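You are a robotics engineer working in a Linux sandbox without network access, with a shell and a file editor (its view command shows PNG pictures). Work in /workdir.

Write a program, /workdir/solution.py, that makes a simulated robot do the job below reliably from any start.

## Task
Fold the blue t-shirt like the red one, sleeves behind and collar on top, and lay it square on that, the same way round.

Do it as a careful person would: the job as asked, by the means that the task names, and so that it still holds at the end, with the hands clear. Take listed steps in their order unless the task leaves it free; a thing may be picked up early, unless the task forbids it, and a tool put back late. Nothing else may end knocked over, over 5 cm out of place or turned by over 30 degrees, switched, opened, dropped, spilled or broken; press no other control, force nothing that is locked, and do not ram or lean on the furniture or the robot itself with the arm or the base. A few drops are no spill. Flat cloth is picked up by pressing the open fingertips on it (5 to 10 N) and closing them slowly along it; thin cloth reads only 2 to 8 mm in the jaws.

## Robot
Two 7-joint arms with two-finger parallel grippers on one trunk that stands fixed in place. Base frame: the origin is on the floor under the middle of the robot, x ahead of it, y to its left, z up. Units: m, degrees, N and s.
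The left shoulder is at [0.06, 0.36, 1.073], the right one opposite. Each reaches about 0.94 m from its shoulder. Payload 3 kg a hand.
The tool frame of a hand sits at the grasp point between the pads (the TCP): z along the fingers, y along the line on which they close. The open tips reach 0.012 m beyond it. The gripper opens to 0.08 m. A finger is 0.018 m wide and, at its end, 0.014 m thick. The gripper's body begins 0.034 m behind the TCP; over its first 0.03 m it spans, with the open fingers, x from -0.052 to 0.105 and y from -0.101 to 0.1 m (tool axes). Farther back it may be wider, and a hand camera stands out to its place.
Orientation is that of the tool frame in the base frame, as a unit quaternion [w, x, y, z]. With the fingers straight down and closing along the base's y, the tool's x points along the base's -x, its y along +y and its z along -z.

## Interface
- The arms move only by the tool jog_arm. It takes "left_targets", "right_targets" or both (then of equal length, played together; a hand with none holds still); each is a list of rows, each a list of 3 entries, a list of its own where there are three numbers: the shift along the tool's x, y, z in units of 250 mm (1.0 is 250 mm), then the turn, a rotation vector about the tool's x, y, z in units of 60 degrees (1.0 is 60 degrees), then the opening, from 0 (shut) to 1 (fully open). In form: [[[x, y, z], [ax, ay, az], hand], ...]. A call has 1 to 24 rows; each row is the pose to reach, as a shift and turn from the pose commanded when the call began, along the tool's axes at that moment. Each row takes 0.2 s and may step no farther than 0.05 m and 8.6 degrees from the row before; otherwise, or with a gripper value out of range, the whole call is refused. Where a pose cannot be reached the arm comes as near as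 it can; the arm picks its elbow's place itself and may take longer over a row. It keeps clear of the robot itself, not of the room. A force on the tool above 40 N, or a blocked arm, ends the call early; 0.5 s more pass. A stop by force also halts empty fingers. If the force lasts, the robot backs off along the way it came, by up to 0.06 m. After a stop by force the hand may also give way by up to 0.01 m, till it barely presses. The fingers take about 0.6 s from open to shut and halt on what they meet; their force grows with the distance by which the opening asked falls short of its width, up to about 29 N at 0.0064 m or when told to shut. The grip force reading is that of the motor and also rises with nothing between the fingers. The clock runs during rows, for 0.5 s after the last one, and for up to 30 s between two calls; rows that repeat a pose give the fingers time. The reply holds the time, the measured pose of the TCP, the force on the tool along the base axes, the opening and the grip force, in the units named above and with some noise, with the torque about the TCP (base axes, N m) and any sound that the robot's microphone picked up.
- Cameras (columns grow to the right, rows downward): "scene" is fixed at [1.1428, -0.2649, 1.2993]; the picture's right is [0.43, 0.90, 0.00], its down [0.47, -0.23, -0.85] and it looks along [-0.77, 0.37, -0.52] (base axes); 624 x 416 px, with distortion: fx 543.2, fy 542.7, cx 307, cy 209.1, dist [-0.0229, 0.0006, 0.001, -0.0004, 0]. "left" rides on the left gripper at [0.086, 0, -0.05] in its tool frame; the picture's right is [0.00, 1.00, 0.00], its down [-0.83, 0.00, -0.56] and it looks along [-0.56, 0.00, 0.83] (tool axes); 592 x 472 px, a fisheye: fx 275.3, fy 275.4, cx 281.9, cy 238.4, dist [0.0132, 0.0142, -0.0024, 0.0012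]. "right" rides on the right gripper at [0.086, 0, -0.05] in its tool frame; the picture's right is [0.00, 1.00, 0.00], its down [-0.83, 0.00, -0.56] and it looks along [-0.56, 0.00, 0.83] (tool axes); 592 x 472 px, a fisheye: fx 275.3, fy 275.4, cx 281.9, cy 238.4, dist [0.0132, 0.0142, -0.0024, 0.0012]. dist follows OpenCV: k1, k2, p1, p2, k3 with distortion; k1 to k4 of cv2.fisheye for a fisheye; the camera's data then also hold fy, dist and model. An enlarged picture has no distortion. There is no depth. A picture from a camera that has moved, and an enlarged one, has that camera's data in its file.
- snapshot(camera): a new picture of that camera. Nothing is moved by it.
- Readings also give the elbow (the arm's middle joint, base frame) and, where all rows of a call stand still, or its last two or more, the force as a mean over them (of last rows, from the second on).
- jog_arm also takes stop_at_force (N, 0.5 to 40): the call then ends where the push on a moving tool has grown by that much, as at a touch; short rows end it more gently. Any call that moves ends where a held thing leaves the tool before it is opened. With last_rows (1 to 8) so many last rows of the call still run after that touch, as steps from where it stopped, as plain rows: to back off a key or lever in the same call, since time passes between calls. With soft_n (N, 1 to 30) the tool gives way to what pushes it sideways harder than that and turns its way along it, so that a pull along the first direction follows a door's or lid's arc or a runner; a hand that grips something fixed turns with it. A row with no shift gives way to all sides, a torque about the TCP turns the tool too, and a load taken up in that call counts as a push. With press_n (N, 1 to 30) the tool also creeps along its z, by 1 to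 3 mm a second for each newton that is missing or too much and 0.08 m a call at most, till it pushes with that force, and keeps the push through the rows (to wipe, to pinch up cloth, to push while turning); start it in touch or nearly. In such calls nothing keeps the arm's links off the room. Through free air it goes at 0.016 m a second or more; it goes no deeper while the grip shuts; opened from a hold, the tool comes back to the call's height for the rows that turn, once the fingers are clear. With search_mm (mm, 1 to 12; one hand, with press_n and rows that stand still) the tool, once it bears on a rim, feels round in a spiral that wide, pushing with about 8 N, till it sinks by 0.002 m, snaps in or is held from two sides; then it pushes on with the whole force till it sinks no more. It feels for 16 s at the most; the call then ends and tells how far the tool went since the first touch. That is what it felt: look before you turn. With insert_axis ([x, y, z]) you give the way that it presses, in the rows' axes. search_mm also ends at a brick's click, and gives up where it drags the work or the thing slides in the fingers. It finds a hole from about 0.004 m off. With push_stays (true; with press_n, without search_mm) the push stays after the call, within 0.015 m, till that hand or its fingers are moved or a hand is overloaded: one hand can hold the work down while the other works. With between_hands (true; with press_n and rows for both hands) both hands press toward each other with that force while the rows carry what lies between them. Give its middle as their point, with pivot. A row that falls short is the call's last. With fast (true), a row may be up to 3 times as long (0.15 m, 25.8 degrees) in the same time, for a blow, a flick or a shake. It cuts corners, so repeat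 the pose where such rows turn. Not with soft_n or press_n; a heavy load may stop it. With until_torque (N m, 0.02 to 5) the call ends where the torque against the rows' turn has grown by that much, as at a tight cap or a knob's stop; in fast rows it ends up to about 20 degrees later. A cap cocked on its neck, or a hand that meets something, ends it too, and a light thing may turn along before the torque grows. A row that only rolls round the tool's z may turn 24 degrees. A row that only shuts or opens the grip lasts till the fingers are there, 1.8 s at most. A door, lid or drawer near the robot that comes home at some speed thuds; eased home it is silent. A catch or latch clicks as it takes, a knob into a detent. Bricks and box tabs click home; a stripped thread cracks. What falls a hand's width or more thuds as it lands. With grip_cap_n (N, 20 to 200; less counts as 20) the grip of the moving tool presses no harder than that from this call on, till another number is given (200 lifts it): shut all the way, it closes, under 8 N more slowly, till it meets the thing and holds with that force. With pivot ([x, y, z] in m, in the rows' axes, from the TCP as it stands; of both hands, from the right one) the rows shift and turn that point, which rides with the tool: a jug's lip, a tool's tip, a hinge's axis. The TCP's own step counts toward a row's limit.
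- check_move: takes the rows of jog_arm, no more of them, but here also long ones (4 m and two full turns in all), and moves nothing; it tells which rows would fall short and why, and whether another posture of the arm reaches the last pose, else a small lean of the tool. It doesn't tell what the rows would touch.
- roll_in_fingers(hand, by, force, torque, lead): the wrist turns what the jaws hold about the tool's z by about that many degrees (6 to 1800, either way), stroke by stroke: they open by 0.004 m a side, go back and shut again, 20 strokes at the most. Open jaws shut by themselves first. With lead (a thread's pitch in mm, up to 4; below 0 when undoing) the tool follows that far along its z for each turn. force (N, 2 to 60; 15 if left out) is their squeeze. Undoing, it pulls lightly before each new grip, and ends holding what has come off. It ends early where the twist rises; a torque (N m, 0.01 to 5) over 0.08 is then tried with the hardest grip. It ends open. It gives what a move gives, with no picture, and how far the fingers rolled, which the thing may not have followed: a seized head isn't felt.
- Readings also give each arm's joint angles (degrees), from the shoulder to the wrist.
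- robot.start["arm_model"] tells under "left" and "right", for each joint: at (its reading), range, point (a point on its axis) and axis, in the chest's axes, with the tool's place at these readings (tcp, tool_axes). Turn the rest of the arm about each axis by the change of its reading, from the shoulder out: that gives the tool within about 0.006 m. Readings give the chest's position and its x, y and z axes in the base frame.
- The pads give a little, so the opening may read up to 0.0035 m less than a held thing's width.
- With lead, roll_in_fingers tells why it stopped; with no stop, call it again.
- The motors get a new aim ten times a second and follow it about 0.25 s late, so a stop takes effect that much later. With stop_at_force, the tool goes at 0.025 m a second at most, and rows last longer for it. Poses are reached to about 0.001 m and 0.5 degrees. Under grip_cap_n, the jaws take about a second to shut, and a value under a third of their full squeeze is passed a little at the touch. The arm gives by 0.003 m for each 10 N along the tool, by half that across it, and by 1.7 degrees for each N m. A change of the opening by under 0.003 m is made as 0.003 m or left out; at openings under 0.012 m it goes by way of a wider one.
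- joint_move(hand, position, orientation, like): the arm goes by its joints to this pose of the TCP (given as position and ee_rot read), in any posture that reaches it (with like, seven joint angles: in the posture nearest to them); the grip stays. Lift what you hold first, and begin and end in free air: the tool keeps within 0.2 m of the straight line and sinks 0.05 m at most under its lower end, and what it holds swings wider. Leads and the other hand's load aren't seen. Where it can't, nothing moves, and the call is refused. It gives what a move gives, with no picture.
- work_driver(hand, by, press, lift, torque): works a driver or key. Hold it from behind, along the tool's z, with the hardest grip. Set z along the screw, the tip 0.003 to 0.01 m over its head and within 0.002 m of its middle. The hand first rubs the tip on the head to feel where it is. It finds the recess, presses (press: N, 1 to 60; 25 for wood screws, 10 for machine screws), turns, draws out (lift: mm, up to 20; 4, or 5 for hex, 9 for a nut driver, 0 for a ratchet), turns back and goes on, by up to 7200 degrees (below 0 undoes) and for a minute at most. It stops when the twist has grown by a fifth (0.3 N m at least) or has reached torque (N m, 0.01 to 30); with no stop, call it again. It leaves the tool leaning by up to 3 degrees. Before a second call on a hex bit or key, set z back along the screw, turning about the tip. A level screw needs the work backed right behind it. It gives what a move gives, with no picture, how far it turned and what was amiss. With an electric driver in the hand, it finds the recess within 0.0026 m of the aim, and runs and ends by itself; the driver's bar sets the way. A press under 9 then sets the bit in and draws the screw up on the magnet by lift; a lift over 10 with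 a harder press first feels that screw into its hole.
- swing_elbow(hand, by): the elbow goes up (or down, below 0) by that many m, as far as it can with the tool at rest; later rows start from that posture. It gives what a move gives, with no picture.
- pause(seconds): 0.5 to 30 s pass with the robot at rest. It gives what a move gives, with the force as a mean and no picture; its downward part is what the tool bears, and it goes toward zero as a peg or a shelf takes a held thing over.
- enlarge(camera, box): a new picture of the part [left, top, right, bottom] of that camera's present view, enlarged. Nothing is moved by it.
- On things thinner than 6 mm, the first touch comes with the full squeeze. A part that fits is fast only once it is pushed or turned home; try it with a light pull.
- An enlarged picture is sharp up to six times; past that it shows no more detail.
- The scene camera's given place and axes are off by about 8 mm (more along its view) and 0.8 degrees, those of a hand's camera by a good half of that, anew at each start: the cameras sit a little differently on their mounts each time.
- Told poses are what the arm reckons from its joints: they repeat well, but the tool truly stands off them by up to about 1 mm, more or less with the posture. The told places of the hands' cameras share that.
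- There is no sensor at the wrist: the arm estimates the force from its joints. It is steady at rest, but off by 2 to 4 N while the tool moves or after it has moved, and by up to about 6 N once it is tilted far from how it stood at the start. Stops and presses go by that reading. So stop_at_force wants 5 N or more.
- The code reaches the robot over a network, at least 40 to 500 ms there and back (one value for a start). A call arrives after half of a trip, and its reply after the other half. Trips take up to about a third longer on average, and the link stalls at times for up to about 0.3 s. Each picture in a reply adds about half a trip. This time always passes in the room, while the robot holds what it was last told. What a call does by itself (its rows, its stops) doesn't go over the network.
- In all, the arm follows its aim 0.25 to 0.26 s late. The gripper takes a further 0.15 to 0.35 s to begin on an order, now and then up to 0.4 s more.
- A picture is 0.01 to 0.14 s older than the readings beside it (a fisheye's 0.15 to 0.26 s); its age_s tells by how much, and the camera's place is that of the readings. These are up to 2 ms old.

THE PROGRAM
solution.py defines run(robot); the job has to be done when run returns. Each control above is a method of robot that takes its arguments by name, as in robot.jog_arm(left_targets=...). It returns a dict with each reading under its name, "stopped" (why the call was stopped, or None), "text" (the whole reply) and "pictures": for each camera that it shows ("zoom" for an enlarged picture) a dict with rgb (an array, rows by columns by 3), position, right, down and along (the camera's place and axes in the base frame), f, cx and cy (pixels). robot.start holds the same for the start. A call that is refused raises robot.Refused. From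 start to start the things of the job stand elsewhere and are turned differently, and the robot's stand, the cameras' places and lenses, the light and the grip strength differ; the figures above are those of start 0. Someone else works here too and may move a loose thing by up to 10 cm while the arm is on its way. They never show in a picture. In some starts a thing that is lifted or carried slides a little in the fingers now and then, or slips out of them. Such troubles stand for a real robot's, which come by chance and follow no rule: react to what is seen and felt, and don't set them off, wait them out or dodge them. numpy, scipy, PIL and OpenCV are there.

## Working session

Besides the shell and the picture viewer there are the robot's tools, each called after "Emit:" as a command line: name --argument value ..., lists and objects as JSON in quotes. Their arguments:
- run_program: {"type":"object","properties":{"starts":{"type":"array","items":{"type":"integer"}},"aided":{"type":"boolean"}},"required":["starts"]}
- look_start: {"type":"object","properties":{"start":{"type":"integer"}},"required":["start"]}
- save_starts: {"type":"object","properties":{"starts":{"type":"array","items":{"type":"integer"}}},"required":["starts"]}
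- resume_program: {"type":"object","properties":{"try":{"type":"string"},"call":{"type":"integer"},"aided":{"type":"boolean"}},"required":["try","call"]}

Start 0 reads:
t: 0.0
left_position: [0.6155, 0.2302, 1.0801]
left_ee_rot: [0.0, 0.0, 1.0, 0.0]
left_force: [0.0, 0.0, 0.0]
left_ft_torque: [0.0, 0.0, 0.0]
left_width: 0.0799
left_gripper_force: 0.0
left_joint angles: [7.9, 3.6, 5.4, 112.7, -0.3, 63.7, 13.4]
left_elbow: [0.1599, 0.338, 1.3831]
right_position: [0.6087, -0.2042, 1.0462]
right_ee_rot: [0.001, -0.002, 1.0, 0.001]
right_force: [0.0, 0.0, 0.0]
right_ft_torque: [0.0, 0.0, 0.0]
right_width: 0.0799
right_gripper_force: 0.0
right_joint angles: [10.4, 5.2, 5.6, 115.9, -0.5, 58.8, 16.0]
right_elbow: [0.1669, -0.332, 1.3802]
chest position: [0.0001, 0.0, 1.073]
chest axes: [[1.0, 0.0, 0.0], [0.0, 1.0, 0.0], [0.0, 0.0, 1.0]]
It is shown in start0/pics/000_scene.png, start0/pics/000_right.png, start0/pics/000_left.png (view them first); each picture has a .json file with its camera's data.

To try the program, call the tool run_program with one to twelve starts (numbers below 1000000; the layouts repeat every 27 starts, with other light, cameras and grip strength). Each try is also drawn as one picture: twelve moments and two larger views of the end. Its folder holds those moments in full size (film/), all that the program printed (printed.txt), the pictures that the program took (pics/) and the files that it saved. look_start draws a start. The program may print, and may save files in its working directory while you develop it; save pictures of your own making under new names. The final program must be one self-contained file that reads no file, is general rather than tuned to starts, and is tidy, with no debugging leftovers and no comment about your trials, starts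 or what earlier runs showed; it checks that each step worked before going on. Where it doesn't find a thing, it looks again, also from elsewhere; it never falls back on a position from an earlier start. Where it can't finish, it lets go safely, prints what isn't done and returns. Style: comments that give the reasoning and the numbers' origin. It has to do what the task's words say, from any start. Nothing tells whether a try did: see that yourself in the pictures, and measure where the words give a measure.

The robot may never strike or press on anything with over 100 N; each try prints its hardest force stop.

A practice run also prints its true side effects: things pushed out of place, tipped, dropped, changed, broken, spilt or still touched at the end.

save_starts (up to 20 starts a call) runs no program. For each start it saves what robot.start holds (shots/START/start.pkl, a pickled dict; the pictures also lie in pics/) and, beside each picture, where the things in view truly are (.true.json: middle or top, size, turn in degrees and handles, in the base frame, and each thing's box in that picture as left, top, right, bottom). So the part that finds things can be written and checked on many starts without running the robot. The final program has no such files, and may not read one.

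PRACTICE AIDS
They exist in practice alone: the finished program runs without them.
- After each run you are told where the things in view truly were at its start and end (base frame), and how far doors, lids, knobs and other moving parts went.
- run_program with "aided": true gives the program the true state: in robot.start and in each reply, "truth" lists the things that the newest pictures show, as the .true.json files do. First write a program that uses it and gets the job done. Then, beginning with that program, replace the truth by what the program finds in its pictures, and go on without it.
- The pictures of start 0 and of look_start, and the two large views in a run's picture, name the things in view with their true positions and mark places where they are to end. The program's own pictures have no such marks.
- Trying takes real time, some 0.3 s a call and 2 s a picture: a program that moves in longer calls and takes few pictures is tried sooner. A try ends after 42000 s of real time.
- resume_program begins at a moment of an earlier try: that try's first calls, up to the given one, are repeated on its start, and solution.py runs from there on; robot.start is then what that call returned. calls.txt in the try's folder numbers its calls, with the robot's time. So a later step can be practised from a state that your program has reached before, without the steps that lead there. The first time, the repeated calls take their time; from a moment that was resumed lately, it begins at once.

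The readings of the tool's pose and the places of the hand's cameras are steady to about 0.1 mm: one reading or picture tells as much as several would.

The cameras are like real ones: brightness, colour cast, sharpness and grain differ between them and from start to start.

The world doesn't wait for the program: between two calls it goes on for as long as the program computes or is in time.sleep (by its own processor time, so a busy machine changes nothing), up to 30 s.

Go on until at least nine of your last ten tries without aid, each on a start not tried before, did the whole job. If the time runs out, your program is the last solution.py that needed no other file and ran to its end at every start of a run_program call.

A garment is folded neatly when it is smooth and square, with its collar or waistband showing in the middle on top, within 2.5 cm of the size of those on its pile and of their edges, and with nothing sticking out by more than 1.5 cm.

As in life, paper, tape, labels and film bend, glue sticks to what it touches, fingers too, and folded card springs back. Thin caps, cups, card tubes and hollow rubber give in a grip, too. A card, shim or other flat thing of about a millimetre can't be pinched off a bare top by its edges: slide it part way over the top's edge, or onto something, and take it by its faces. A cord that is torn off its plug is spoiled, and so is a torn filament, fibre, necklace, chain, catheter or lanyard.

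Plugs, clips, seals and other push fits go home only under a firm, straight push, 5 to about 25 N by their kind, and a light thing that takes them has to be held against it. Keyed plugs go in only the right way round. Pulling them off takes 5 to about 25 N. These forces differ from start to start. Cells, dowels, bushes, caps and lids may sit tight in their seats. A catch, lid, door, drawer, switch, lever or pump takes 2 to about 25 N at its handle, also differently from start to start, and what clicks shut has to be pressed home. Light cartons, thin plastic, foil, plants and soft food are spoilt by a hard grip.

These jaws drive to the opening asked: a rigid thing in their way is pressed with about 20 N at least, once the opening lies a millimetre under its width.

```bash
cd /workdir; ls -laR . | head -50; cat start0/pics/*.json; nproc; free -g; python3 -V
```

```text
.:
total 16
drwxr-xr-x  4 agent agent 4096 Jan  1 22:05 .
drwxr-xr-x 22 root  root  4096 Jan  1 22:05 ..
drwxr-xr-x  2 agent agent 4096 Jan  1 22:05 pics
drwxr-xr-x  3 agent agent 4096 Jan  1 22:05 start0

./pics:
total 8
drwxr-xr-x 2 agent agent 4096 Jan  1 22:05 .
drwxr-xr-x 4 agent agent 4096 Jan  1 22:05 ..

./start0:
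total 12
drwxr-xr-x 3 agent agent 4096 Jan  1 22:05 .
drwxr-xr-x 4 agent agent 4096 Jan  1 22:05 ..
drwxr-xr-x 2 agent agent 4096 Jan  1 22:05 pics

./start0/pics:
total 1244
drwxr-xr-x 2 agent agent   4096 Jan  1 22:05 .
drwxr-xr-x 3 agent agent   4096 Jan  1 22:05 ..
-rw-r--r-- 1 agent agent    268 Jan  1  1970 000_left.json
-rw-r--r-- 1 agent agent 430381 Jan  1  1970 000_left.png
-rw-r--r-- 1 agent agent    271 Jan  1  1970 000_right.json
-rw-r--r-- 1 agent agent 459262 Jan  1  1970 000_right.png
-rw-r--r-- 1 agent agent    276 Jan  1  1970 000_scene.json
-rw-r--r-- 1 agent agent 352888 Jan  1  1970 000_scene.png
{"position": [0.5303, 0.2302, 1.1312], "right": [0.0011, 1.0, 0.0008], "down": [0.8269, -0.0013, 0.5623], "along": [0.5623, -0.0, -0.827], "f": 275.3, "cx": 281.9, "cy": 238.4, "fy": 275.4, "dist": [0.0132, 0.0142, -0.0024, 0.0012], "model": "fisheye", "age_s": 0.221}{"position": [0.5229, -0.2038, 1.097], "right": [-0.0028, 1.0, 0.0025], "down": [0.8257, 0.0009, 0.5641], "along": [0.5641, 0.0036, -0.8257], "f": 275.3, "cx": 281.9, "cy": 238.4, "fy": 275.4, "dist": [0.0132, 0.0142, -0.0024, 0.0012], "model": "fisheye", "age_s": 0.209}{"position": [1.1428, -0.2649, 1.2993], "right": [0.4322, 0.9018, 0.0], "down": [0.4719, -0.2262, -0.8521], "along": [-0.7684, 0.3683, -0.5233], "f": 543.2, "cx": 307.0, "cy": 209.1, "fy": 542.7, "dist": [-0.0229, 0.0006, 0.001, -0.0004, 0], "model": "radial", "age_s": 0.042}2
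               total        used        free      shared  buff/cache   available
Mem:               3           0           3           0           0           3
Swap:              0           0           0
Python 3.13.15
```

View /workdir/start0/pics/000_scene.png

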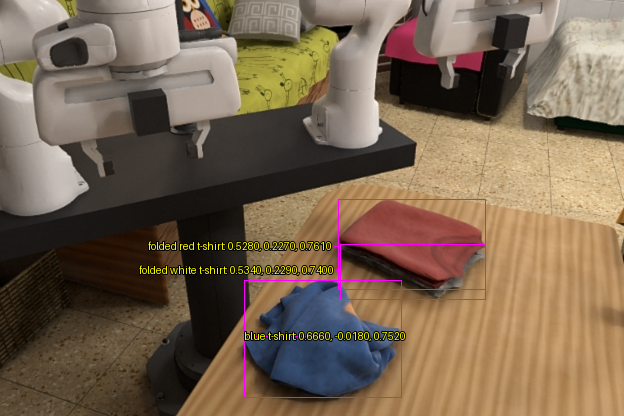

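View /workdir/start0/pics/000_left.png

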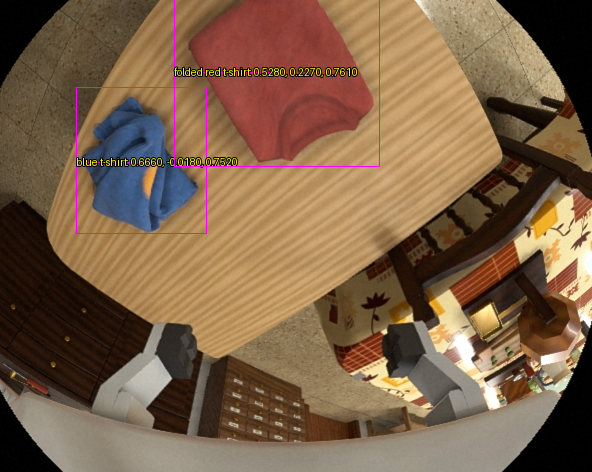

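View /workdir/start0/pics/000_right.png

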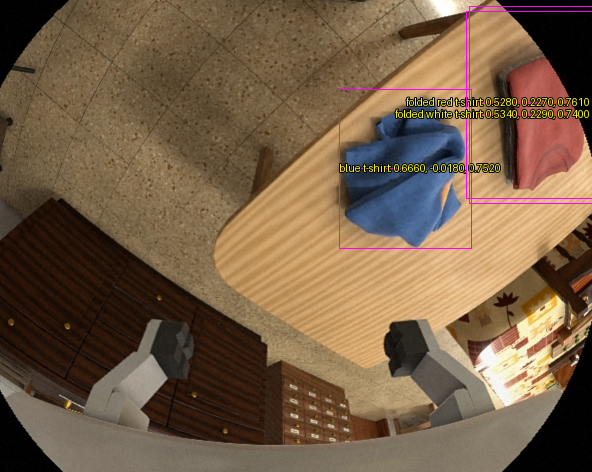

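Emit:
save_starts --starts '[0,1,2,3,4,5,6,7,8,9,10,11,12,13,14,15,16,17,18,19]'

```text
shots/0: start.pkl, pics/000_scene.true.json, pics/000_right.true.json, pics/000_left.true.json
shots/1: start.pkl, pics/000_scene.true.json, pics/000_right.true.json, pics/000_left.true.json
shots/2: start.pkl, pics/000_scene.true.json, pics/000_right.true.json, pics/000_left.true.json
shots/3: start.pkl, pics/000_scene.true.json, pics/000_right.true.json, pics/000_left.true.json
shots/4: start.pkl, pics/000_scene.true.json, pics/000_right.true.json, pics/000_left.true.json
shots/5: start.pkl, pics/000_scene.true.json, pics/000_right.true.json, pics/000_left.true.json
shots/6: start.pkl, pics/000_scene.true.json, pics/000_right.true.json, pics/000_left.true.json
shots/7: start.pkl, pics/000_scene.true.json, pics/000_right.true.json, pics/000_left.true.json
shots/8: start.pkl, pics/000_scene.true.json, pics/000_right.true.json, pics/000_left.true.json
shots/9: start.pkl, pics/000_scene.true.json, pics/000_right.true.json, pics/000_left.true.json
shots/10: start.pkl, pics/000_scene.true.json, pics/000_right.true.json, pics/000_left.true.json
shots/11: start.pkl, pics/000_scene.true.json, pics/000_right.true.json, pics/000_left.true.json
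shots/12: start.pkl, pics/000_scene.true.json, pics/000_right.true.json, pics/000_left.true.json
shots/13: start.pkl, pics/000_scene.true.json, pics/000_right.true.json, pics/000_left.true.json
shots/14: start.pkl, pics/000_scene.true.json, pics/000_right.true.json, pics/000_left.true.json
shots/15: start.pkl, pics/000_scene.true.json, pics/000_right.true.json, pics/000_left.true.json
shots/16: start.pkl, pics/000_scene.true.json, pics/000_right.true.json, pics/000_left.true.json
shots/17: start.pkl, pics/000_scene.true.json, pics/000_right.true.json, pics/000_left.true.json
shots/18: start.pkl, pics/000_scene.true.json, pics/000_right.true.json, pics/000_left.true.json
shots/19: start.pkl, pics/000_scene.true.json, pics/000_right.true.json, pics/000_left.true.json
```

Emit:
look_start --start 1

```text
t: 0.0
left_position: [0.4765, 0.2238, 0.9834]
left_ee_rot: [0.0, 0.0, 1.0, 0.0]
left_force: [0.0, 0.0, 0.0]
left_ft_torque: [0.0, 0.0, 0.0]
left_width: 0.0799
left_gripper_force: 0.1
left_joint angles: [11.6, -11.6, 6.6, 145.8, 1.9, 45.7, 16.7]
left_elbow: [0.0739, 0.3469, 1.399]
right_position: [0.6372, -0.2334, 1.0769]
right_ee_rot: [0.0, 0.0, 1.0, 0.0]
right_force: [0.0, 0.0, 0.0]
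right_ft_torque: [0.0, 0.0, 0.0]
right_width: 0.0799
right_gripper_force: 0.2
right_joint angles: [7.7, 7.2, 4.8, 108.6, -0.6, 64.3, 12.8]
right_elbow: [0.179, -0.3369, 1.376]
chest position: [-0.0, -0.0001, 1.073]
chest axes: [[1.0, 0.0, 0.0], [0.0, 1.0, 0.0], [0.0, 0.0, 1.0]]
pictures: runs/002_start1/pics/000_scene.png, runs/002_start1/pics/000_right.png, runs/002_start1/pics/000_left.png
```

Emit:
save_starts --starts '[20,21,22,23,24,25,26,27,28,29,30,31,32,33,34,35,36,37,38,39]'

```text
shots/20: start.pkl, pics/000_scene.true.json, pics/000_right.true.json, pics/000_left.true.json
shots/21: start.pkl, pics/000_scene.true.json, pics/000_right.true.json, pics/000_left.true.json
shots/22: start.pkl, pics/000_scene.true.json, pics/000_right.true.json, pics/000_left.true.json
shots/23: start.pkl, pics/000_scene.true.json, pics/000_right.true.json, pics/000_left.true.json
shots/24: start.pkl, pics/000_scene.true.json, pics/000_right.true.json, pics/000_left.true.json
shots/25: start.pkl, pics/000_scene.true.json, pics/000_right.true.json, pics/000_left.true.json
shots/26: start.pkl, pics/000_scene.true.json, pics/000_right.true.json, pics/000_left.true.json
shots/27: start.pkl, pics/000_scene.true.json, pics/000_right.true.json, pics/000_left.true.json
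shots/28: start.pkl, pics/000_scene.true.json, pics/000_right.true.json, pics/000_left.true.json
shots/29: start.pkl, pics/000_scene.true.json, pics/000_right.true.json, pics/000_left.true.json
shots/30: start.pkl, pics/000_scene.true.json, pics/000_right.true.json, pics/000_left.true.json
shots/31: start.pkl, pics/000_scene.true.json, pics/000_right.true.json, pics/000_left.true.json
shots/32: start.pkl, pics/000_scene.true.json, pics/000_right.true.json, pics/000_left.true.json
shots/33: start.pkl, pics/000_scene.true.json, pics/000_right.true.json, pics/000_left.true.json
shots/34: start.pkl, pics/000_scene.true.json, pics/000_right.true.json, pics/000_left.true.json
shots/35: start.pkl, pics/000_scene.true.json, pics/000_right.true.json, pics/000_left.true.json
shots/36: start.pkl, pics/000_scene.true.json, pics/000_right.true.json, pics/000_left.true.json
shots/37: start.pkl, pics/000_scene.true.json, pics/000_right.true.json, pics/000_left.true.json
shots/38: start.pkl, pics/000_scene.true.json, pics/000_right.true.json, pics/000_left.true.json
shots/39: start.pkl, pics/000_scene.true.json, pics/000_right.true.json, pics/000_left.true.json
```

```bash
cd /workdir; ls shots/0 shots/0/pics; cat shots/0/pics/000_scene.true.json; echo; cat shots/1/pics/000_scene.true.json; echo; python3 -c "
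import pickle
d=pickle.load(open('shots/0/start.pkl','rb'))
for k,v in d.items():
    if k=='pictures':
        for c,p in v.items(): print(c,{a:(b if a!='rgb' else b.shape) for a,b in p.items()})
    else: print(k,v)
"; pip list 2>/dev/null; which gcc g++ cc clang
```

```text
shots/0:
pics
start.pkl

shots/0/pics:
000_left.json
000_left.png
000_left.true.json
000_right.json
000_right.png
000_right.true.json
000_scene.json
000_scene.png
000_scene.true.json
{"time_s": 0.0, "things": [{"name": "blue t-shirt", "centre": [0.666, -0.018, 0.752], "corners": [[0.621, -0.121, 0.745], [0.748, -0.066, 0.746], [0.696, 0.089, 0.74], [0.538, -0.003, 0.735]], "top_z": 0.795, "own_corners": [[0.659, -0.073, 0.733], [0.663, -0.012, 0.732], [0.736, -0.023, 0.731], [0.545, 0.006, 0.732]], "lies_open": 0.22, "neck": [0.661, 0.039, 0.732], "box": [244, 280, 401, 397]}, {"name": "folded red t-shirt", "centre": [0.528, 0.227, 0.761], "size": [0.189, 0.229, 0.021], "yaw": -61.0, "tilt": 0, "foot_top_z": [0.751, 0.772], "box": [338, 199, 485, 289]}, {"name": "folded white t-shirt", "centre": [0.534, 0.229, 0.74], "size": [0.189, 0.229, 0.021], "yaw": -62.0, "tilt": 0, "foot_top_z": [0.728, 0.752], "box": [340, 244, 485, 299]}]}
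{"time_s": 0.0, "things": [{"name": "blue t-shirt", "centre": [0.62, -0.026, 0.752], "corners": [[0.555, -0.118, 0.745], [0.691, -0.09, 0.747], [0.672, 0.072, 0.74], [0.498, 0.015, 0.735]], "top_z": 0.795, "own_corners": [[0.602, -0.079, 0.733], [0.619, -0.019, 0.732], [0.687, -0.046, 0.731], [0.507, 0.022, 0.732]], "lies_open": 0.22, "neck": [0.627, 0.031, 0.732], "box": [231, 288, 372, 412]}, {"name": "folded red t-shirt", "centre": [0.416, 0.213, 0.761], "size": [0.189, 0.229, 0.021], "yaw": -52.0, "tilt": 0, "foot_top_z": [0.751, 0.772], "box": [403, 207, 562, 331]}, {"name": "folded white t-shirt", "centre": [0.425, 0.214, 0.74], "size": [0.189, 0.229, 0.021], "yaw": -53.0, "tilt": 0, "foot_top_z": [0.728, 0.752], "box": [404, 243, 560, 339]}]}
stopped None
text t: 0.0
left_position: [0.6155, 0.2302, 1.0801]
left_ee_rot: [0.0, 0.0, 1.0, 0.0]
left_force: [0.0, 0.0, 0.0]
left_ft_torque: [0.0, 0.0, 0.0]
left_width: 0.0799
left_gripper_force: 0.0
left_joint angles: [7.9, 3.6, 5.4, 112.7, -0.3, 63.7, 13.4]
left_elbow: [0.1599, 0.338, 1.3831]
right_position: [0.6087, -0.2042, 1.0462]
right_ee_rot: [0.001, -0.002, 1.0, 0.001]
right_force: [0.0, 0.0, 0.0]
right_ft_torque: [0.0, 0.0, 0.0]
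right_width: 0.0799
right_gripper_force: 0.0
right_joint angles: [10.4, 5.2, 5.6, 115.9, -0.5, 58.8, 16.0]
right_elbow: [0.1669, -0.332, 1.3802]
chest position: [0.0001, 0.0, 1.073]
chest axes: [[1.0, 0.0, 0.0], [0.0, 1.0, 0.0], [0.0, 0.0, 1.0]]
t 0.0
left_position [0.6155, 0.2302, 1.0801]
left_ee_rot [0.0, 0.0, 1.0, 0.0]
left_force [0.0, 0.0, 0.0]
left_ft_torque [0.0, 0.0, 0.0]
left_width 0.0799
left_gripper_force 0.0
left_joint angles [7.9, 3.6, 5.4, 112.7, -0.3, 63.7, 13.4]
left_elbow [0.1599, 0.338, 1.3831]
right_position [0.6087, -0.2042, 1.0462]
right_ee_rot [0.001, -0.002, 1.0, 0.001]
right_force [0.0, 0.0, 0.0]
right_ft_torque [0.0, 0.0, 0.0]
right_width 0.0799
right_gripper_force 0.0
right_joint angles [10.4, 5.2, 5.6, 115.9, -0.5, 58.8, 16.0]
right_elbow [0.1669, -0.332, 1.3802]
chest position [0.0001, 0.0, 1.073]
chest axes [[1.0, 0.0, 0.0], [0.0, 1.0, 0.0], [0.0, 0.0, 1.0]]
scene {'position': array([ 1.1428, -0.2649,  1.2993]), 'right': array([0.4322, 0.9018, 0.    ]), 'down': array([ 0.4719, -0.2262, -0.8521]), 'along': array([-0.7684,  0.3683, -0.5233]), 'f': 543.2, 'cx': 307.0, 'cy': 209.1, 'fy': 542.7, 'dist': array([-0.0229,  0.0006,  0.001 , -0.0004,  0.    ]), 'model': 'radial', 'age_s': 0.042, 'rgb': (416, 624, 3)}
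right {'position': array([ 0.5229, -0.2038,  1.097 ]), 'right': array([-0.0028,  1.    ,  0.0025]), 'down': array([0.8257, 0.0009, 0.5641]), 'along': array([ 0.5641,  0.0036, -0.8257]), 'f': 275.3, 'cx': 281.9, 'cy': 238.4, 'fy': 275.4, 'dist': array([ 0.0132,  0.0142, -0.0024,  0.0012]), 'model': 'fisheye', 'age_s': 0.209, 'rgb': (472, 592, 3)}
left {'position': array([0.5303, 0.2302, 1.1312]), 'right': array([1.1e-03, 1.0e+00, 8.0e-04]), 'down': array([ 0.8269, -0.0013,  0.5623]), 'along': array([ 0.5623, -0.    , -0.827 ]), 'f': 275.3, 'cx': 281.9, 'cy': 238.4, 'fy': 275.4, 'dist': array([ 0.0132,  0.0142, -0.0024,  0.0012]), 'model': 'fisheye', 'age_s': 0.221, 'rgb': (472, 592, 3)}
arm_model {'left': {'at': [7.9, 3.59, 5.35, 112.73, -0.35, 63.74, 13.42], 'range': [[-164.0, 164.0], [-99.0, 99.0], [-164.0, 164.0], [6.0, 174.0], [-164.0, 164.0], [-33.0, 179.0], [-209.0, 119.0]], 'point': [[0.06, 0.36, 0.0], [0.06, 0.36, 0.0], [0.0796, 0.3573, 0.3154], [0.1598, 0.3384, 0.3102], [0.5303, 0.2506, 0.214], [0.5303, 0.2506, 0.214], [0.6158, 0.2302, 0.107]], 'axis': [[0.0, 0.0, -1.0], [0.1374, 0.9905, 0.0], [-0.0621, 0.0086, -0.998], [0.2291, 0.9734, -0.0058], [-0.872, 0.2079, 0.4431], [0.2317, 0.9728, -0.0004], [0.0008, 0.0002, 1.0]], 'slides': [False, False, False, False, False, False, False], 'tcp': [0.6157, 0.2302, 0.007], 'tool_axes': [[-1.0, -0.0004, 0.0008], [-0.0004, 1.0, -0.0002], [-0.0008, -0.0002, -1.0]]}, 'right': {'at': [10.37, 5.17, 5.62, 115.9, -0.55, 58.84, 16.0], 'range': [[-164.0, 164.0], [-99.0, 99.0], [-164.0, 164.0], [6.0, 174.0], [-164.0, 164.0], [-33.0, 179.0], [-209.0, 119.0]], 'point': [[0.06, -0.36, 0.0], [0.06, -0.36, 0.0], [0.088, -0.3549, 0.3147], [0.167, -0.3322, 0.3073], [0.5239, -0.229, 0.18], [0.5239, -0.229, 0.18], [0.6086, -0.2042, 0.0732]],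 'axis': [[0.0, 0.0, 1.0], [-0.18, 0.9837, 0.0], [0.0886, 0.0162, 0.9959], [-0.275, 0.9614, 0.0088], [0.8225, 0.24, -0.5156], [-0.2797, 0.9601, 0.0006], [0.0018, 0.0012, -1.0]], 'slides': [False, False, False, False, False, False, False], 'tcp': [0.6088, -0.2041, -0.0268], 'tool_axes': [[-1.0, -0.0042, -0.0018], [-0.0042, 1.0, 0.0012], [0.0018, 0.0012, -1.0]]}}which: no gcc in (/usr/local/sbin:/usr/local/bin:/usr/sbin:/usr/bin:/sbin:/bin)
which: no g++ in (/usr/local/sbin:/usr/local/bin:/usr/sbin:/usr/bin:/sbin:/bin)
which: no cc in (/usr/local/sbin:/usr/local/bin:/usr/sbin:/usr/bin:/sbin:/bin)
which: no clang in (/usr/local/sbin:/usr/local/bin:/usr/sbin:/usr/bin:/sbin:/bin)
```

```bash
cd /workdir; python3 -c "
import sys,pkgutil
print(sorted(m.name for m in pkgutil.iter_modules() if not m.name.startswith('_')))
import cv2,numpy,scipy;print(cv2.__version__,numpy.__version__,scipy.__version__)
" | tr ',' ' ' | fold -w 200 | tail -22
python3 -c "
import json,glob
for s in range(40):
    seen={}
    for c in ['scene','left','right']:
        for t in json.load(open(f'shots/{s}/pics/000_{c}.true.json'))['things']: seen[t['name']]=t
    o=[]
    for n,t in seen.items():
        o.append(f\"{n.replace(' t-shirt','').replace('folded ','')} {t['centre']} {t.get('size','')} {t.get('yaw','')} {t.get('lies_open','')} {t.get('top_z','')}\")
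    print(s,' | '.join(o))
"
mkdir -p tmp; python3 -c "
import cv2,numpy as np
for k in range(3):
  ims=[]
  for s in range(k*9,k*9+9):
    a=cv2.imread(f'shots/{s}/pics/000_scene.png'); cv2.putText(a,str(s),(10,30),0,1,(0,255,255),2); ims.append(a)
  cv2.imwrite(f'tmp/sc{k}.jpg',np.vstack([np.hstack(ims[i*3:i*3+3]) for i in range(3)]))
"
```

```text
['OpenGL'  'PIL'  'abc'  'absl'  'antigravity'  'argparse'  'array'  'ast'  'asyncio'  'base64'  'bdb'  'binascii'  'bisect'  'bz2'  'cProfile'  'calendar'  'cmath'  'cmd'  'code'  'codecs'  'codeop' 
 'collections'  'colorsys'  'compileall'  'concurrent'  'configparser'  'contextlib'  'contextvars'  'copy'  'copyreg'  'csv'  'ctypes'  'curses'  'cv2'  'dataclasses'  'datetime'  'dbm'  'decimal'  '
difflib'  'dis'  'doctest'  'email'  'encodings'  'ensurepip'  'enum'  'etils'  'fcntl'  'filecmp'  'fileinput'  'fnmatch'  'fractions'  'fsspec'  'ftplib'  'functools'  'genericpath'  'getopt'  'getp
ass'  'gettext'  'glfw'  'glob'  'graphlib'  'grp'  'gzip'  'hashlib'  'heapq'  'hmac'  'html'  'http'  'idlelib'  'imaplib'  'importlib'  'importlib_resources'  'inspect'  'io'  'ipaddress'  'json'  
'keyword'  'linecache'  'locale'  'logging'  'lzma'  'mailbox'  'math'  'mimetypes'  'mmap'  'modulefinder'  'mujoco'  'multiprocessing'  'netrc'  'ntpath'  'nturl2path'  'numbers'  'numpy'  'opcode' 
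 'operator'  'optparse'  'os'  'pathlib'  'pdb'  'pickle'  'pickletools'  'pkgutil'  'platform'  'plistlib'  'poplib'  'posixpath'  'pprint'  'profile'  'pstats'  'pty'  'py_compile'  'pyclbr'  'pydoc
'  'pydoc_data'  'pyexpat'  'queue'  'quopri'  'random'  're'  'readline'  'reprlib'  'resource'  'rlcompleter'  'robot_link'  'runpy'  'sched'  'scipy'  'secrets'  'select'  'selectors'  'shelve'  's
hlex'  'shutil'  'signal'  'site'  'smtplib'  'socket'  'socketserver'  'sqlite3'  'sre_compile'  'sre_constants'  'sre_parse'  'ssl'  'stat'  'statistics'  'string'  'stringprep'  'struct'  'subproce
ss'  'symtable'  'sysconfig'  'syslog'  'tabnanny'  'tarfile'  'tempfile'  'termios'  'test'  'textwrap'  'this'  'threading'  'timeit'  'tkinter'  'token'  'tokenize'  'tomllib'  'trace'  'traceback'
  'tracemalloc'  'tty'  'turtle'  'turtledemo'  'types'  'typing'  'typing_extensions'  'unicodedata'  'unittest'  'urllib'  'uuid'  'venv'  'warnings'  'wave'  'weakref'  'webbrowser'  'wsgiref'  'xm
l'  'xmlrpc'  'xxlimited'  'xxlimited_35'  'xxsubtype'  'zipapp'  'zipfile'  'zipimport'  'zipp'  'zlib'  'zoneinfo']
4.12.0 2.3.5 1.16.1
0 blue [0.666, -0.018, 0.752]   0.22 0.795 | red [0.528, 0.227, 0.761] [0.189, 0.229, 0.021] -61.0   | white [0.534, 0.229, 0.74] [0.189, 0.229, 0.021] -62.0  
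1 blue [0.62, -0.026, 0.752]   0.22 0.795 | red [0.416, 0.213, 0.761] [0.189, 0.229, 0.021] -52.0   | white [0.425, 0.214, 0.74] [0.189, 0.229, 0.021] -53.0  
2 blue [0.701, -0.114, 0.752]   0.22 0.795 | red [0.499, 0.156, 0.761] [0.189, 0.229, 0.021] -53.0   | white [0.508, 0.156, 0.74] [0.189, 0.229, 0.021] -54.0  
3 blue [0.634, -0.046, 0.752]   0.22 0.795 | red [0.5, 0.188, 0.761] [0.189, 0.229, 0.021] -58.0   | white [0.507, 0.189, 0.74] [0.189, 0.229, 0.021] -59.0  
4 blue [0.556, 0.009, 0.752]   0.22 0.795 | red [0.47, 0.283, 0.761] [0.189, 0.229, 0.021] -15.0   | white [0.473, 0.286, 0.74] [0.189, 0.229, 0.021] -16.0  
5 blue [0.446, -0.419, 0.752]   0.22 0.795 | red [0.445, -0.12, 0.761] [0.189, 0.229, 0.021] -99.0   | white [0.451, -0.127, 0.74] [0.189, 0.229, 0.021] -100.0  
6 blue [0.699, -0.142, 0.752]   0.22 0.795 | red [0.498, 0.1, 0.761] [0.189, 0.229, 0.021] -65.0   | white [0.501, 0.103, 0.74] [0.189, 0.229, 0.021] -67.0  
7 blue [0.717, 0.09, 0.752]   0.22 0.795 | red [0.781, 0.405, 0.761] [0.189, 0.229, 0.021] -97.0   | white [0.787, 0.399, 0.74] [0.189, 0.229, 0.021] -98.0  
8 blue [0.661, 0.014, 0.752]   0.22 0.795 | red [0.512, 0.266, 0.761] [0.189, 0.229, 0.021] -65.0   | white [0.516, 0.269, 0.74] [0.189, 0.229, 0.021] -66.0  
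9 blue [0.592, -0.077, 0.752]   0.22 0.795 | red [0.409, 0.202, 0.761] [0.189, 0.229, 0.021] -34.0   | white [0.409, 0.213, 0.74] [0.189, 0.229, 0.021] -35.0  
10 blue [0.634, -0.008, 0.752]   0.22 0.795 | red [0.473, 0.329, 0.761] [0.189, 0.229, 0.021] -49.0   | white [0.479, 0.331, 0.74] [0.189, 0.229, 0.021] -50.0  
11 blue [0.683, -0.051, 0.752]   0.22 0.795 | red [0.485, 0.229, 0.761] [0.189, 0.229, 0.021] -26.0   | white [0.487, 0.237, 0.74] [0.189, 0.229, 0.021] -27.0  
12 blue [0.719, -0.076, 0.752]   0.22 0.795 | red [0.563, 0.093, 0.761] [0.189, 0.229, 0.021] -46.0   | white [0.568, 0.097, 0.74] [0.189, 0.229, 0.021] -47.0  
13 blue [0.683, 0.032, 0.752]   0.22 0.795 | red [0.468, 0.246, 0.761] [0.189, 0.229, 0.021] -36.0   | white [0.468, 0.257, 0.74] [0.189, 0.229, 0.021] -37.0  
14 blue [0.673, -0.081, 0.752]   0.22 0.795 | red [0.442, 0.159, 0.761] [0.189, 0.229, 0.021] -20.0   | white [0.446, 0.163, 0.74] [0.189, 0.229, 0.021] -22.0  
15 blue [0.479, -0.429, 0.752]   0.22 0.795 | red [0.494, -0.092, 0.761] [0.189, 0.229, 0.021] -93.0   | white [0.501, -0.094, 0.74] [0.189, 0.229, 0.021] -94.0  
16 blue [0.645, -0.087, 0.752]   0.22 0.795 | red [0.496, 0.188, 0.761] [0.189, 0.229, 0.021] -42.0   | white [0.501, 0.197, 0.74] [0.189, 0.229, 0.021] -43.0  
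17 blue [0.629, 0.071, 0.752]   0.22 0.795 | red [0.461, 0.3, 0.761] [0.189, 0.229, 0.021] -25.0   | white [0.463, 0.307, 0.74] [0.189, 0.229, 0.021] -26.0  
18 blue [0.683, -0.067, 0.752]   0.22 0.795 | red [0.482, 0.248, 0.761] [0.189, 0.229, 0.021] -42.0   | white [0.486, 0.256, 0.74] [0.189, 0.229, 0.021] -44.0  
19 blue [0.421, -0.431, 0.752]   0.22 0.795 | red [0.542, -0.147, 0.761] [0.189, 0.229, 0.021] -82.0   | white [0.55, -0.139, 0.74] [0.189, 0.229, 0.021] -83.0  
20 blue [0.658, 0.077, 0.752]   0.22 0.795 | red [0.516, 0.403, 0.761] [0.189, 0.229, 0.021] -54.0   | white [0.525, 0.403, 0.74] [0.189, 0.229, 0.021] -55.0  
21 blue [0.623, -0.1, 0.752]   0.22 0.795 | red [0.488, 0.189, 0.761] [0.189, 0.229, 0.021] -38.0   | white [0.49, 0.2, 0.74] [0.189, 0.229, 0.021] -39.0  
22 blue [0.659, -0.005, 0.752]   0.22 0.795 | red [0.524, 0.224, 0.761] [0.189, 0.229, 0.021] -26.0   | white [0.526, 0.232, 0.74] [0.189, 0.229, 0.021] -27.0  
23 blue [0.623, -0.079, 0.752]   0.22 0.795 | red [0.443, 0.183, 0.761] [0.189, 0.229, 0.021] -31.0   | white [0.443, 0.194, 0.74] [0.189, 0.229, 0.021] -32.0  
24 blue [0.647, 0.007, 0.752]   0.22 0.795 | red [0.517, 0.221, 0.761] [0.189, 0.229, 0.021] -41.0   | white [0.52, 0.23, 0.74] [0.189, 0.229, 0.021] -42.0  
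25 blue [0.713, 0.083, 0.752]   0.22 0.795 | red [0.503, 0.29, 0.761] [0.189, 0.229, 0.021] -58.0   | white [0.51, 0.291, 0.74] [0.189, 0.229, 0.021] -59.0  
26 blue [0.649, -0.069, 0.752]   0.22 0.795 | red [0.491, 0.155, 0.761] [0.189, 0.229, 0.021] -41.0   | white [0.495, 0.164, 0.74] [0.189, 0.229, 0.021] -42.0  
27 blue [0.666, -0.018, 0.752]   0.22 0.795 | red [0.528, 0.227, 0.761] [0.189, 0.229, 0.021] -61.0   | white [0.534, 0.229, 0.74] [0.189, 0.229, 0.021] -62.0  
28 blue [0.62, -0.026, 0.752]   0.22 0.795 | red [0.416, 0.213, 0.761] [0.189, 0.229, 0.021] -52.0   | white [0.425, 0.214, 0.74] [0.189, 0.229, 0.021] -53.0  
29 blue [0.701, -0.114, 0.752]   0.22 0.795 | red [0.499, 0.156, 0.761] [0.189, 0.229, 0.021] -53.0   | white [0.508, 0.156, 0.74] [0.189, 0.229, 0.021] -54.0  
30 blue [0.634, -0.046, 0.752]   0.22 0.795 | red [0.5, 0.188, 0.761] [0.189, 0.229, 0.021] -58.0   | white [0.507, 0.189, 0.74] [0.189, 0.229, 0.021] -59.0  
31 blue [0.556, 0.009, 0.752]   0.22 0.795 | red [0.47, 0.283, 0.761] [0.189, 0.229, 0.021] -15.0   | white [0.473, 0.286, 0.74] [0.189, 0.229, 0.021] -16.0  
32 blue [0.446, -0.419, 0.752]   0.22 0.795 | red [0.445, -0.12, 0.761] [0.189, 0.229, 0.021] -99.0   | white [0.451, -0.127, 0.74] [0.189, 0.229, 0.021] -100.0  
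33 blue [0.699, -0.142, 0.752]   0.22 0.795 | red [0.498, 0.1, 0.761] [0.189, 0.229, 0.021] -65.0   | white [0.501, 0.103, 0.74] [0.189, 0.229, 0.021] -67.0  
34 blue [0.717, 0.09, 0.752]   0.22 0.795 | red [0.781, 0.405, 0.761] [0.189, 0.229, 0.021] -97.0   | white [0.787, 0.399, 0.74] [0.189, 0.229, 0.021] -98.0  
35 blue [0.661, 0.014, 0.752]   0.22 0.795 | red [0.512, 0.266, 0.761] [0.189, 0.229, 0.021] -65.0   | white [0.516, 0.269, 0.74] [0.189, 0.229, 0.021] -66.0  
36 blue [0.592, -0.077, 0.752]   0.22 0.795 | red [0.409, 0.202, 0.761] [0.189, 0.229, 0.021] -34.0   | white [0.409, 0.213, 0.74] [0.189, 0.229, 0.021] -35.0  
37 blue [0.634, -0.008, 0.752]   0.22 0.795 | red [0.473, 0.329, 0.761] [0.189, 0.229, 0.021] -49.0   | white [0.479, 0.331, 0.74] [0.189, 0.229, 0.021] -50.0  
38 blue [0.683, -0.051, 0.752]   0.22 0.795 | red [0.485, 0.229, 0.761] [0.189, 0.229, 0.021] -26.0   | white [0.487, 0.237, 0.74] [0.189, 0.229, 0.021] -27.0  
39 blue [0.719, -0.076, 0.752]   0.22 0.795 | red [0.563, 0.093, 0.761] [0.189, 0.229, 0.021] -46.0   | white [0.568, 0.097, 0.74] [0.189, 0.229, 0.021] -47.0  
```

View /workdir/tmp/sc0.jpg

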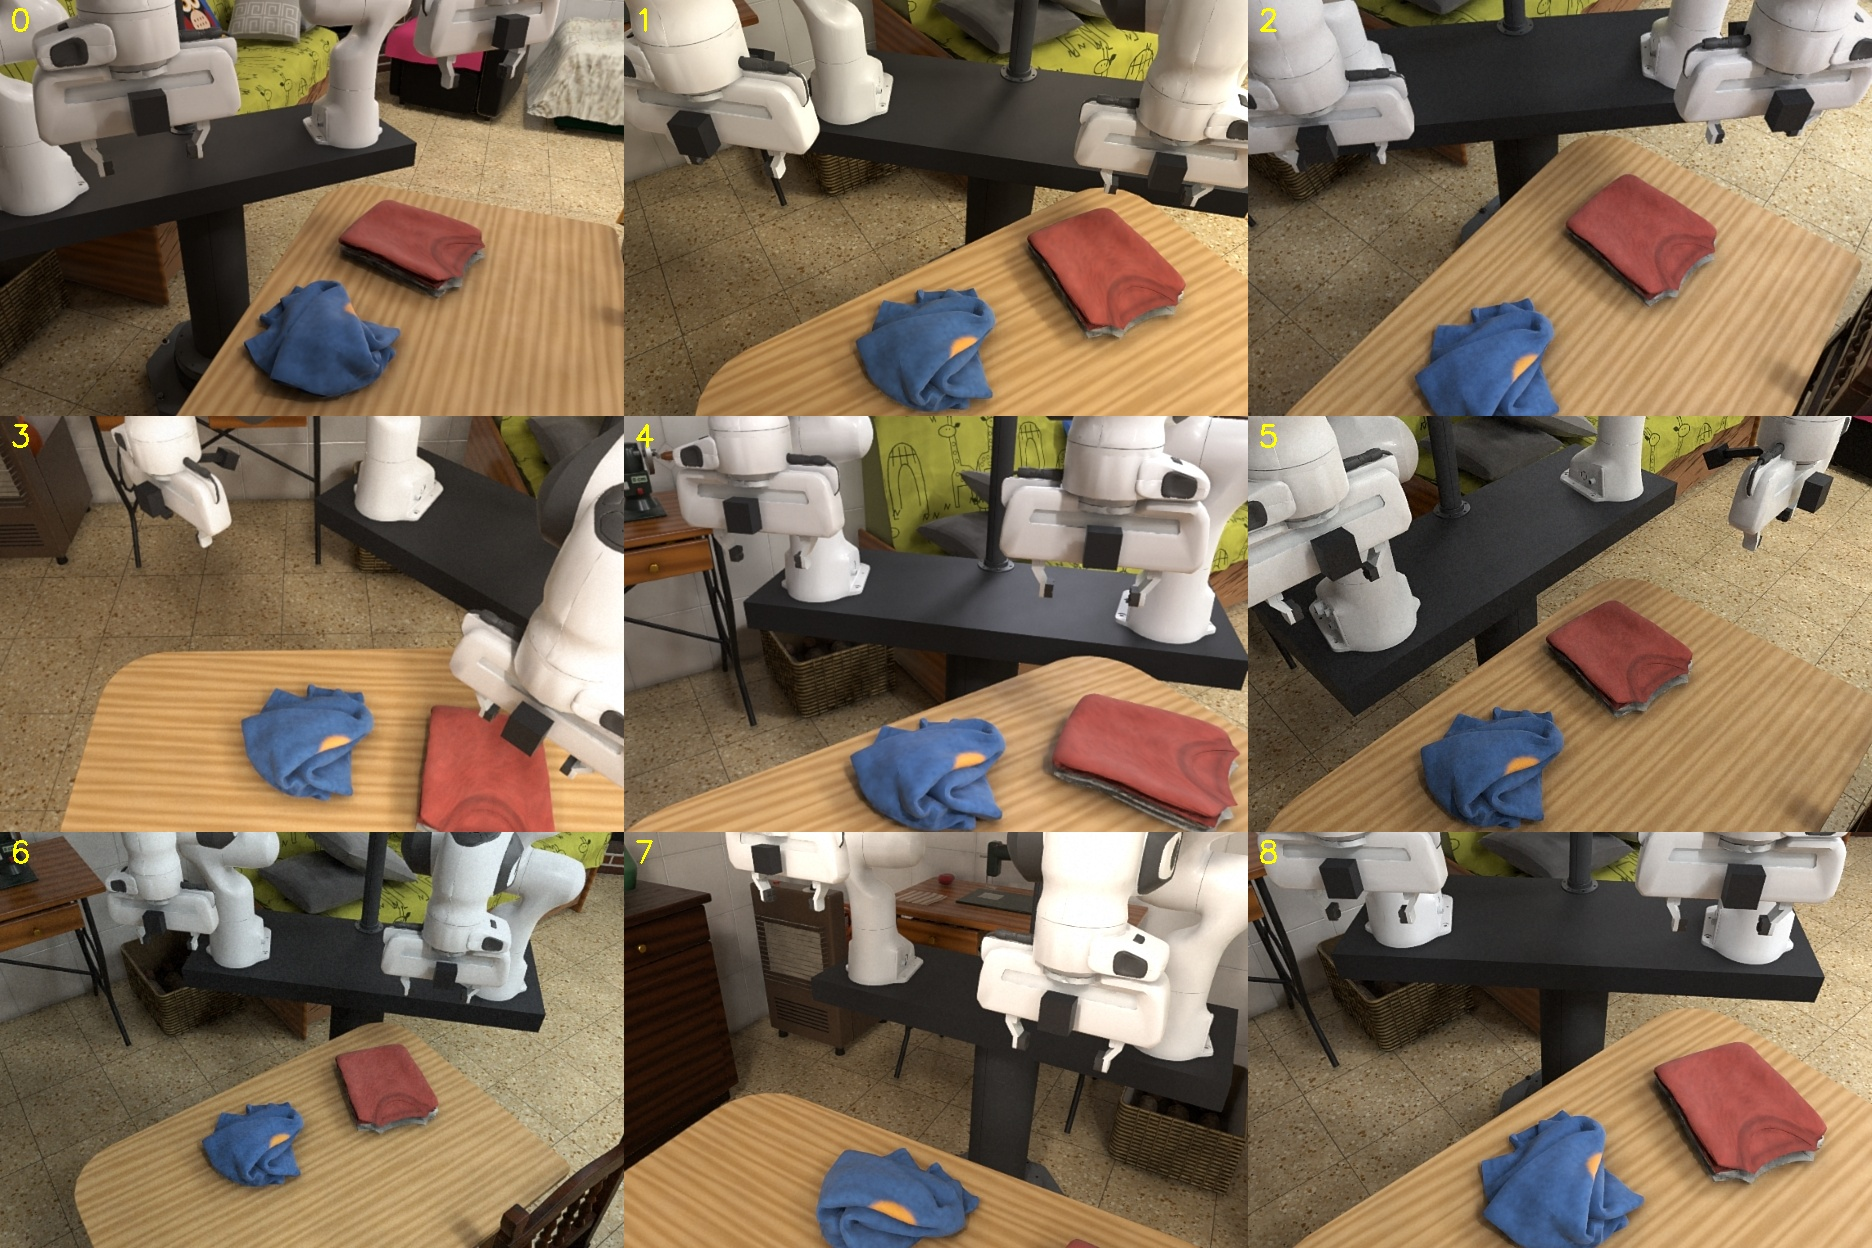

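```bash
cd /workdir; cat > lib0.py <<'E'
import numpy as np, cv2, pickle, json
def project(p, X):
    d = X - p['position']
    x, y, z = d@p['right'], d@p['down'], d@p['along']
    k = p.get('dist')
    if p.get('model')=='fisheye':
        r = np.hypot(x,y)+1e-12; th=np.arctan2(r,z)
        t = th*(1+k[0]*th**2+k[1]*th**4+k[2]*th**6+k[3]*th**8)
        u, v = x/r*t, y/r*t
        ok = th<1.15
    else:
        ok = z>0.02
        z=np.where(ok,z,1)
        u,v=x/z,y/z
        ok&=(u*u+v*v<1.2)
        if k is not None:
            r2=u*u+v*v; g=1+k[0]*r2+k[1]*r2*r2+k[4]*r2**3
            u,v=u*g+2*k[2]*u*v+k[3]*(r2+2*u*u), v*g+k[2]*(r2+2*v*v)+2*k[3]*u*v
    return p['cx']+p['f']*u, p['cy']+p.get('fy',p['f'])*v, ok
def ortho(p, z=0.73, x0=1.3,x1=0.1,y0=0.9,y1=-0.9,res=0.003):
    xs=np.arange(x0,x1,-res); ys=np.arange(y0,y1,-res)
    X=np.stack([*np.meshgrid(xs,ys,indexing='ij'),np.full((len(xs),len(ys)),z)],-1)
    u,v,ok=project(p,X)
    im=cv2.remap(p['rgb'],u.astype('f4'),v.astype('f4'),cv2.INTER_LINEAR)
    im[~ok]=0
    return im
E
python3 -c "
from lib0 import *
for k in range(2):
  ims=[]
  for s in range(k*14,min(k*14+14,27)):
    d=pickle.load(open(f'shots/{s}/start.pkl','rb'))
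    a=ortho(d['pictures']['left'],res=0.004); b=ortho(d['pictures']['right'],res=0.004)
    m=int((0.9-(d['left_position'][1]+d['right_position'][1])/2)/0.004)
    a[:,m:]=b[:,m:]
    a=a[...,::-1].copy()
    for y in (0.36,-0.36): cv2.circle(a,(int((0.9-y)/.004),int((1.3-.06)/.004)),int(.78/.004),(0,255,0),1)
    cv2.putText(a,str(s),(10,30),0,1,(0,255,255),2); ims.append(a)
  while len(ims)<16: ims.append(a*0)
  cv2.imwrite(f'tmp/or{k}.jpg',np.vstack([np.hstack(ims[i*4:i*4+4]) for i in range(4)]))
"
```

```text
(no output)
```

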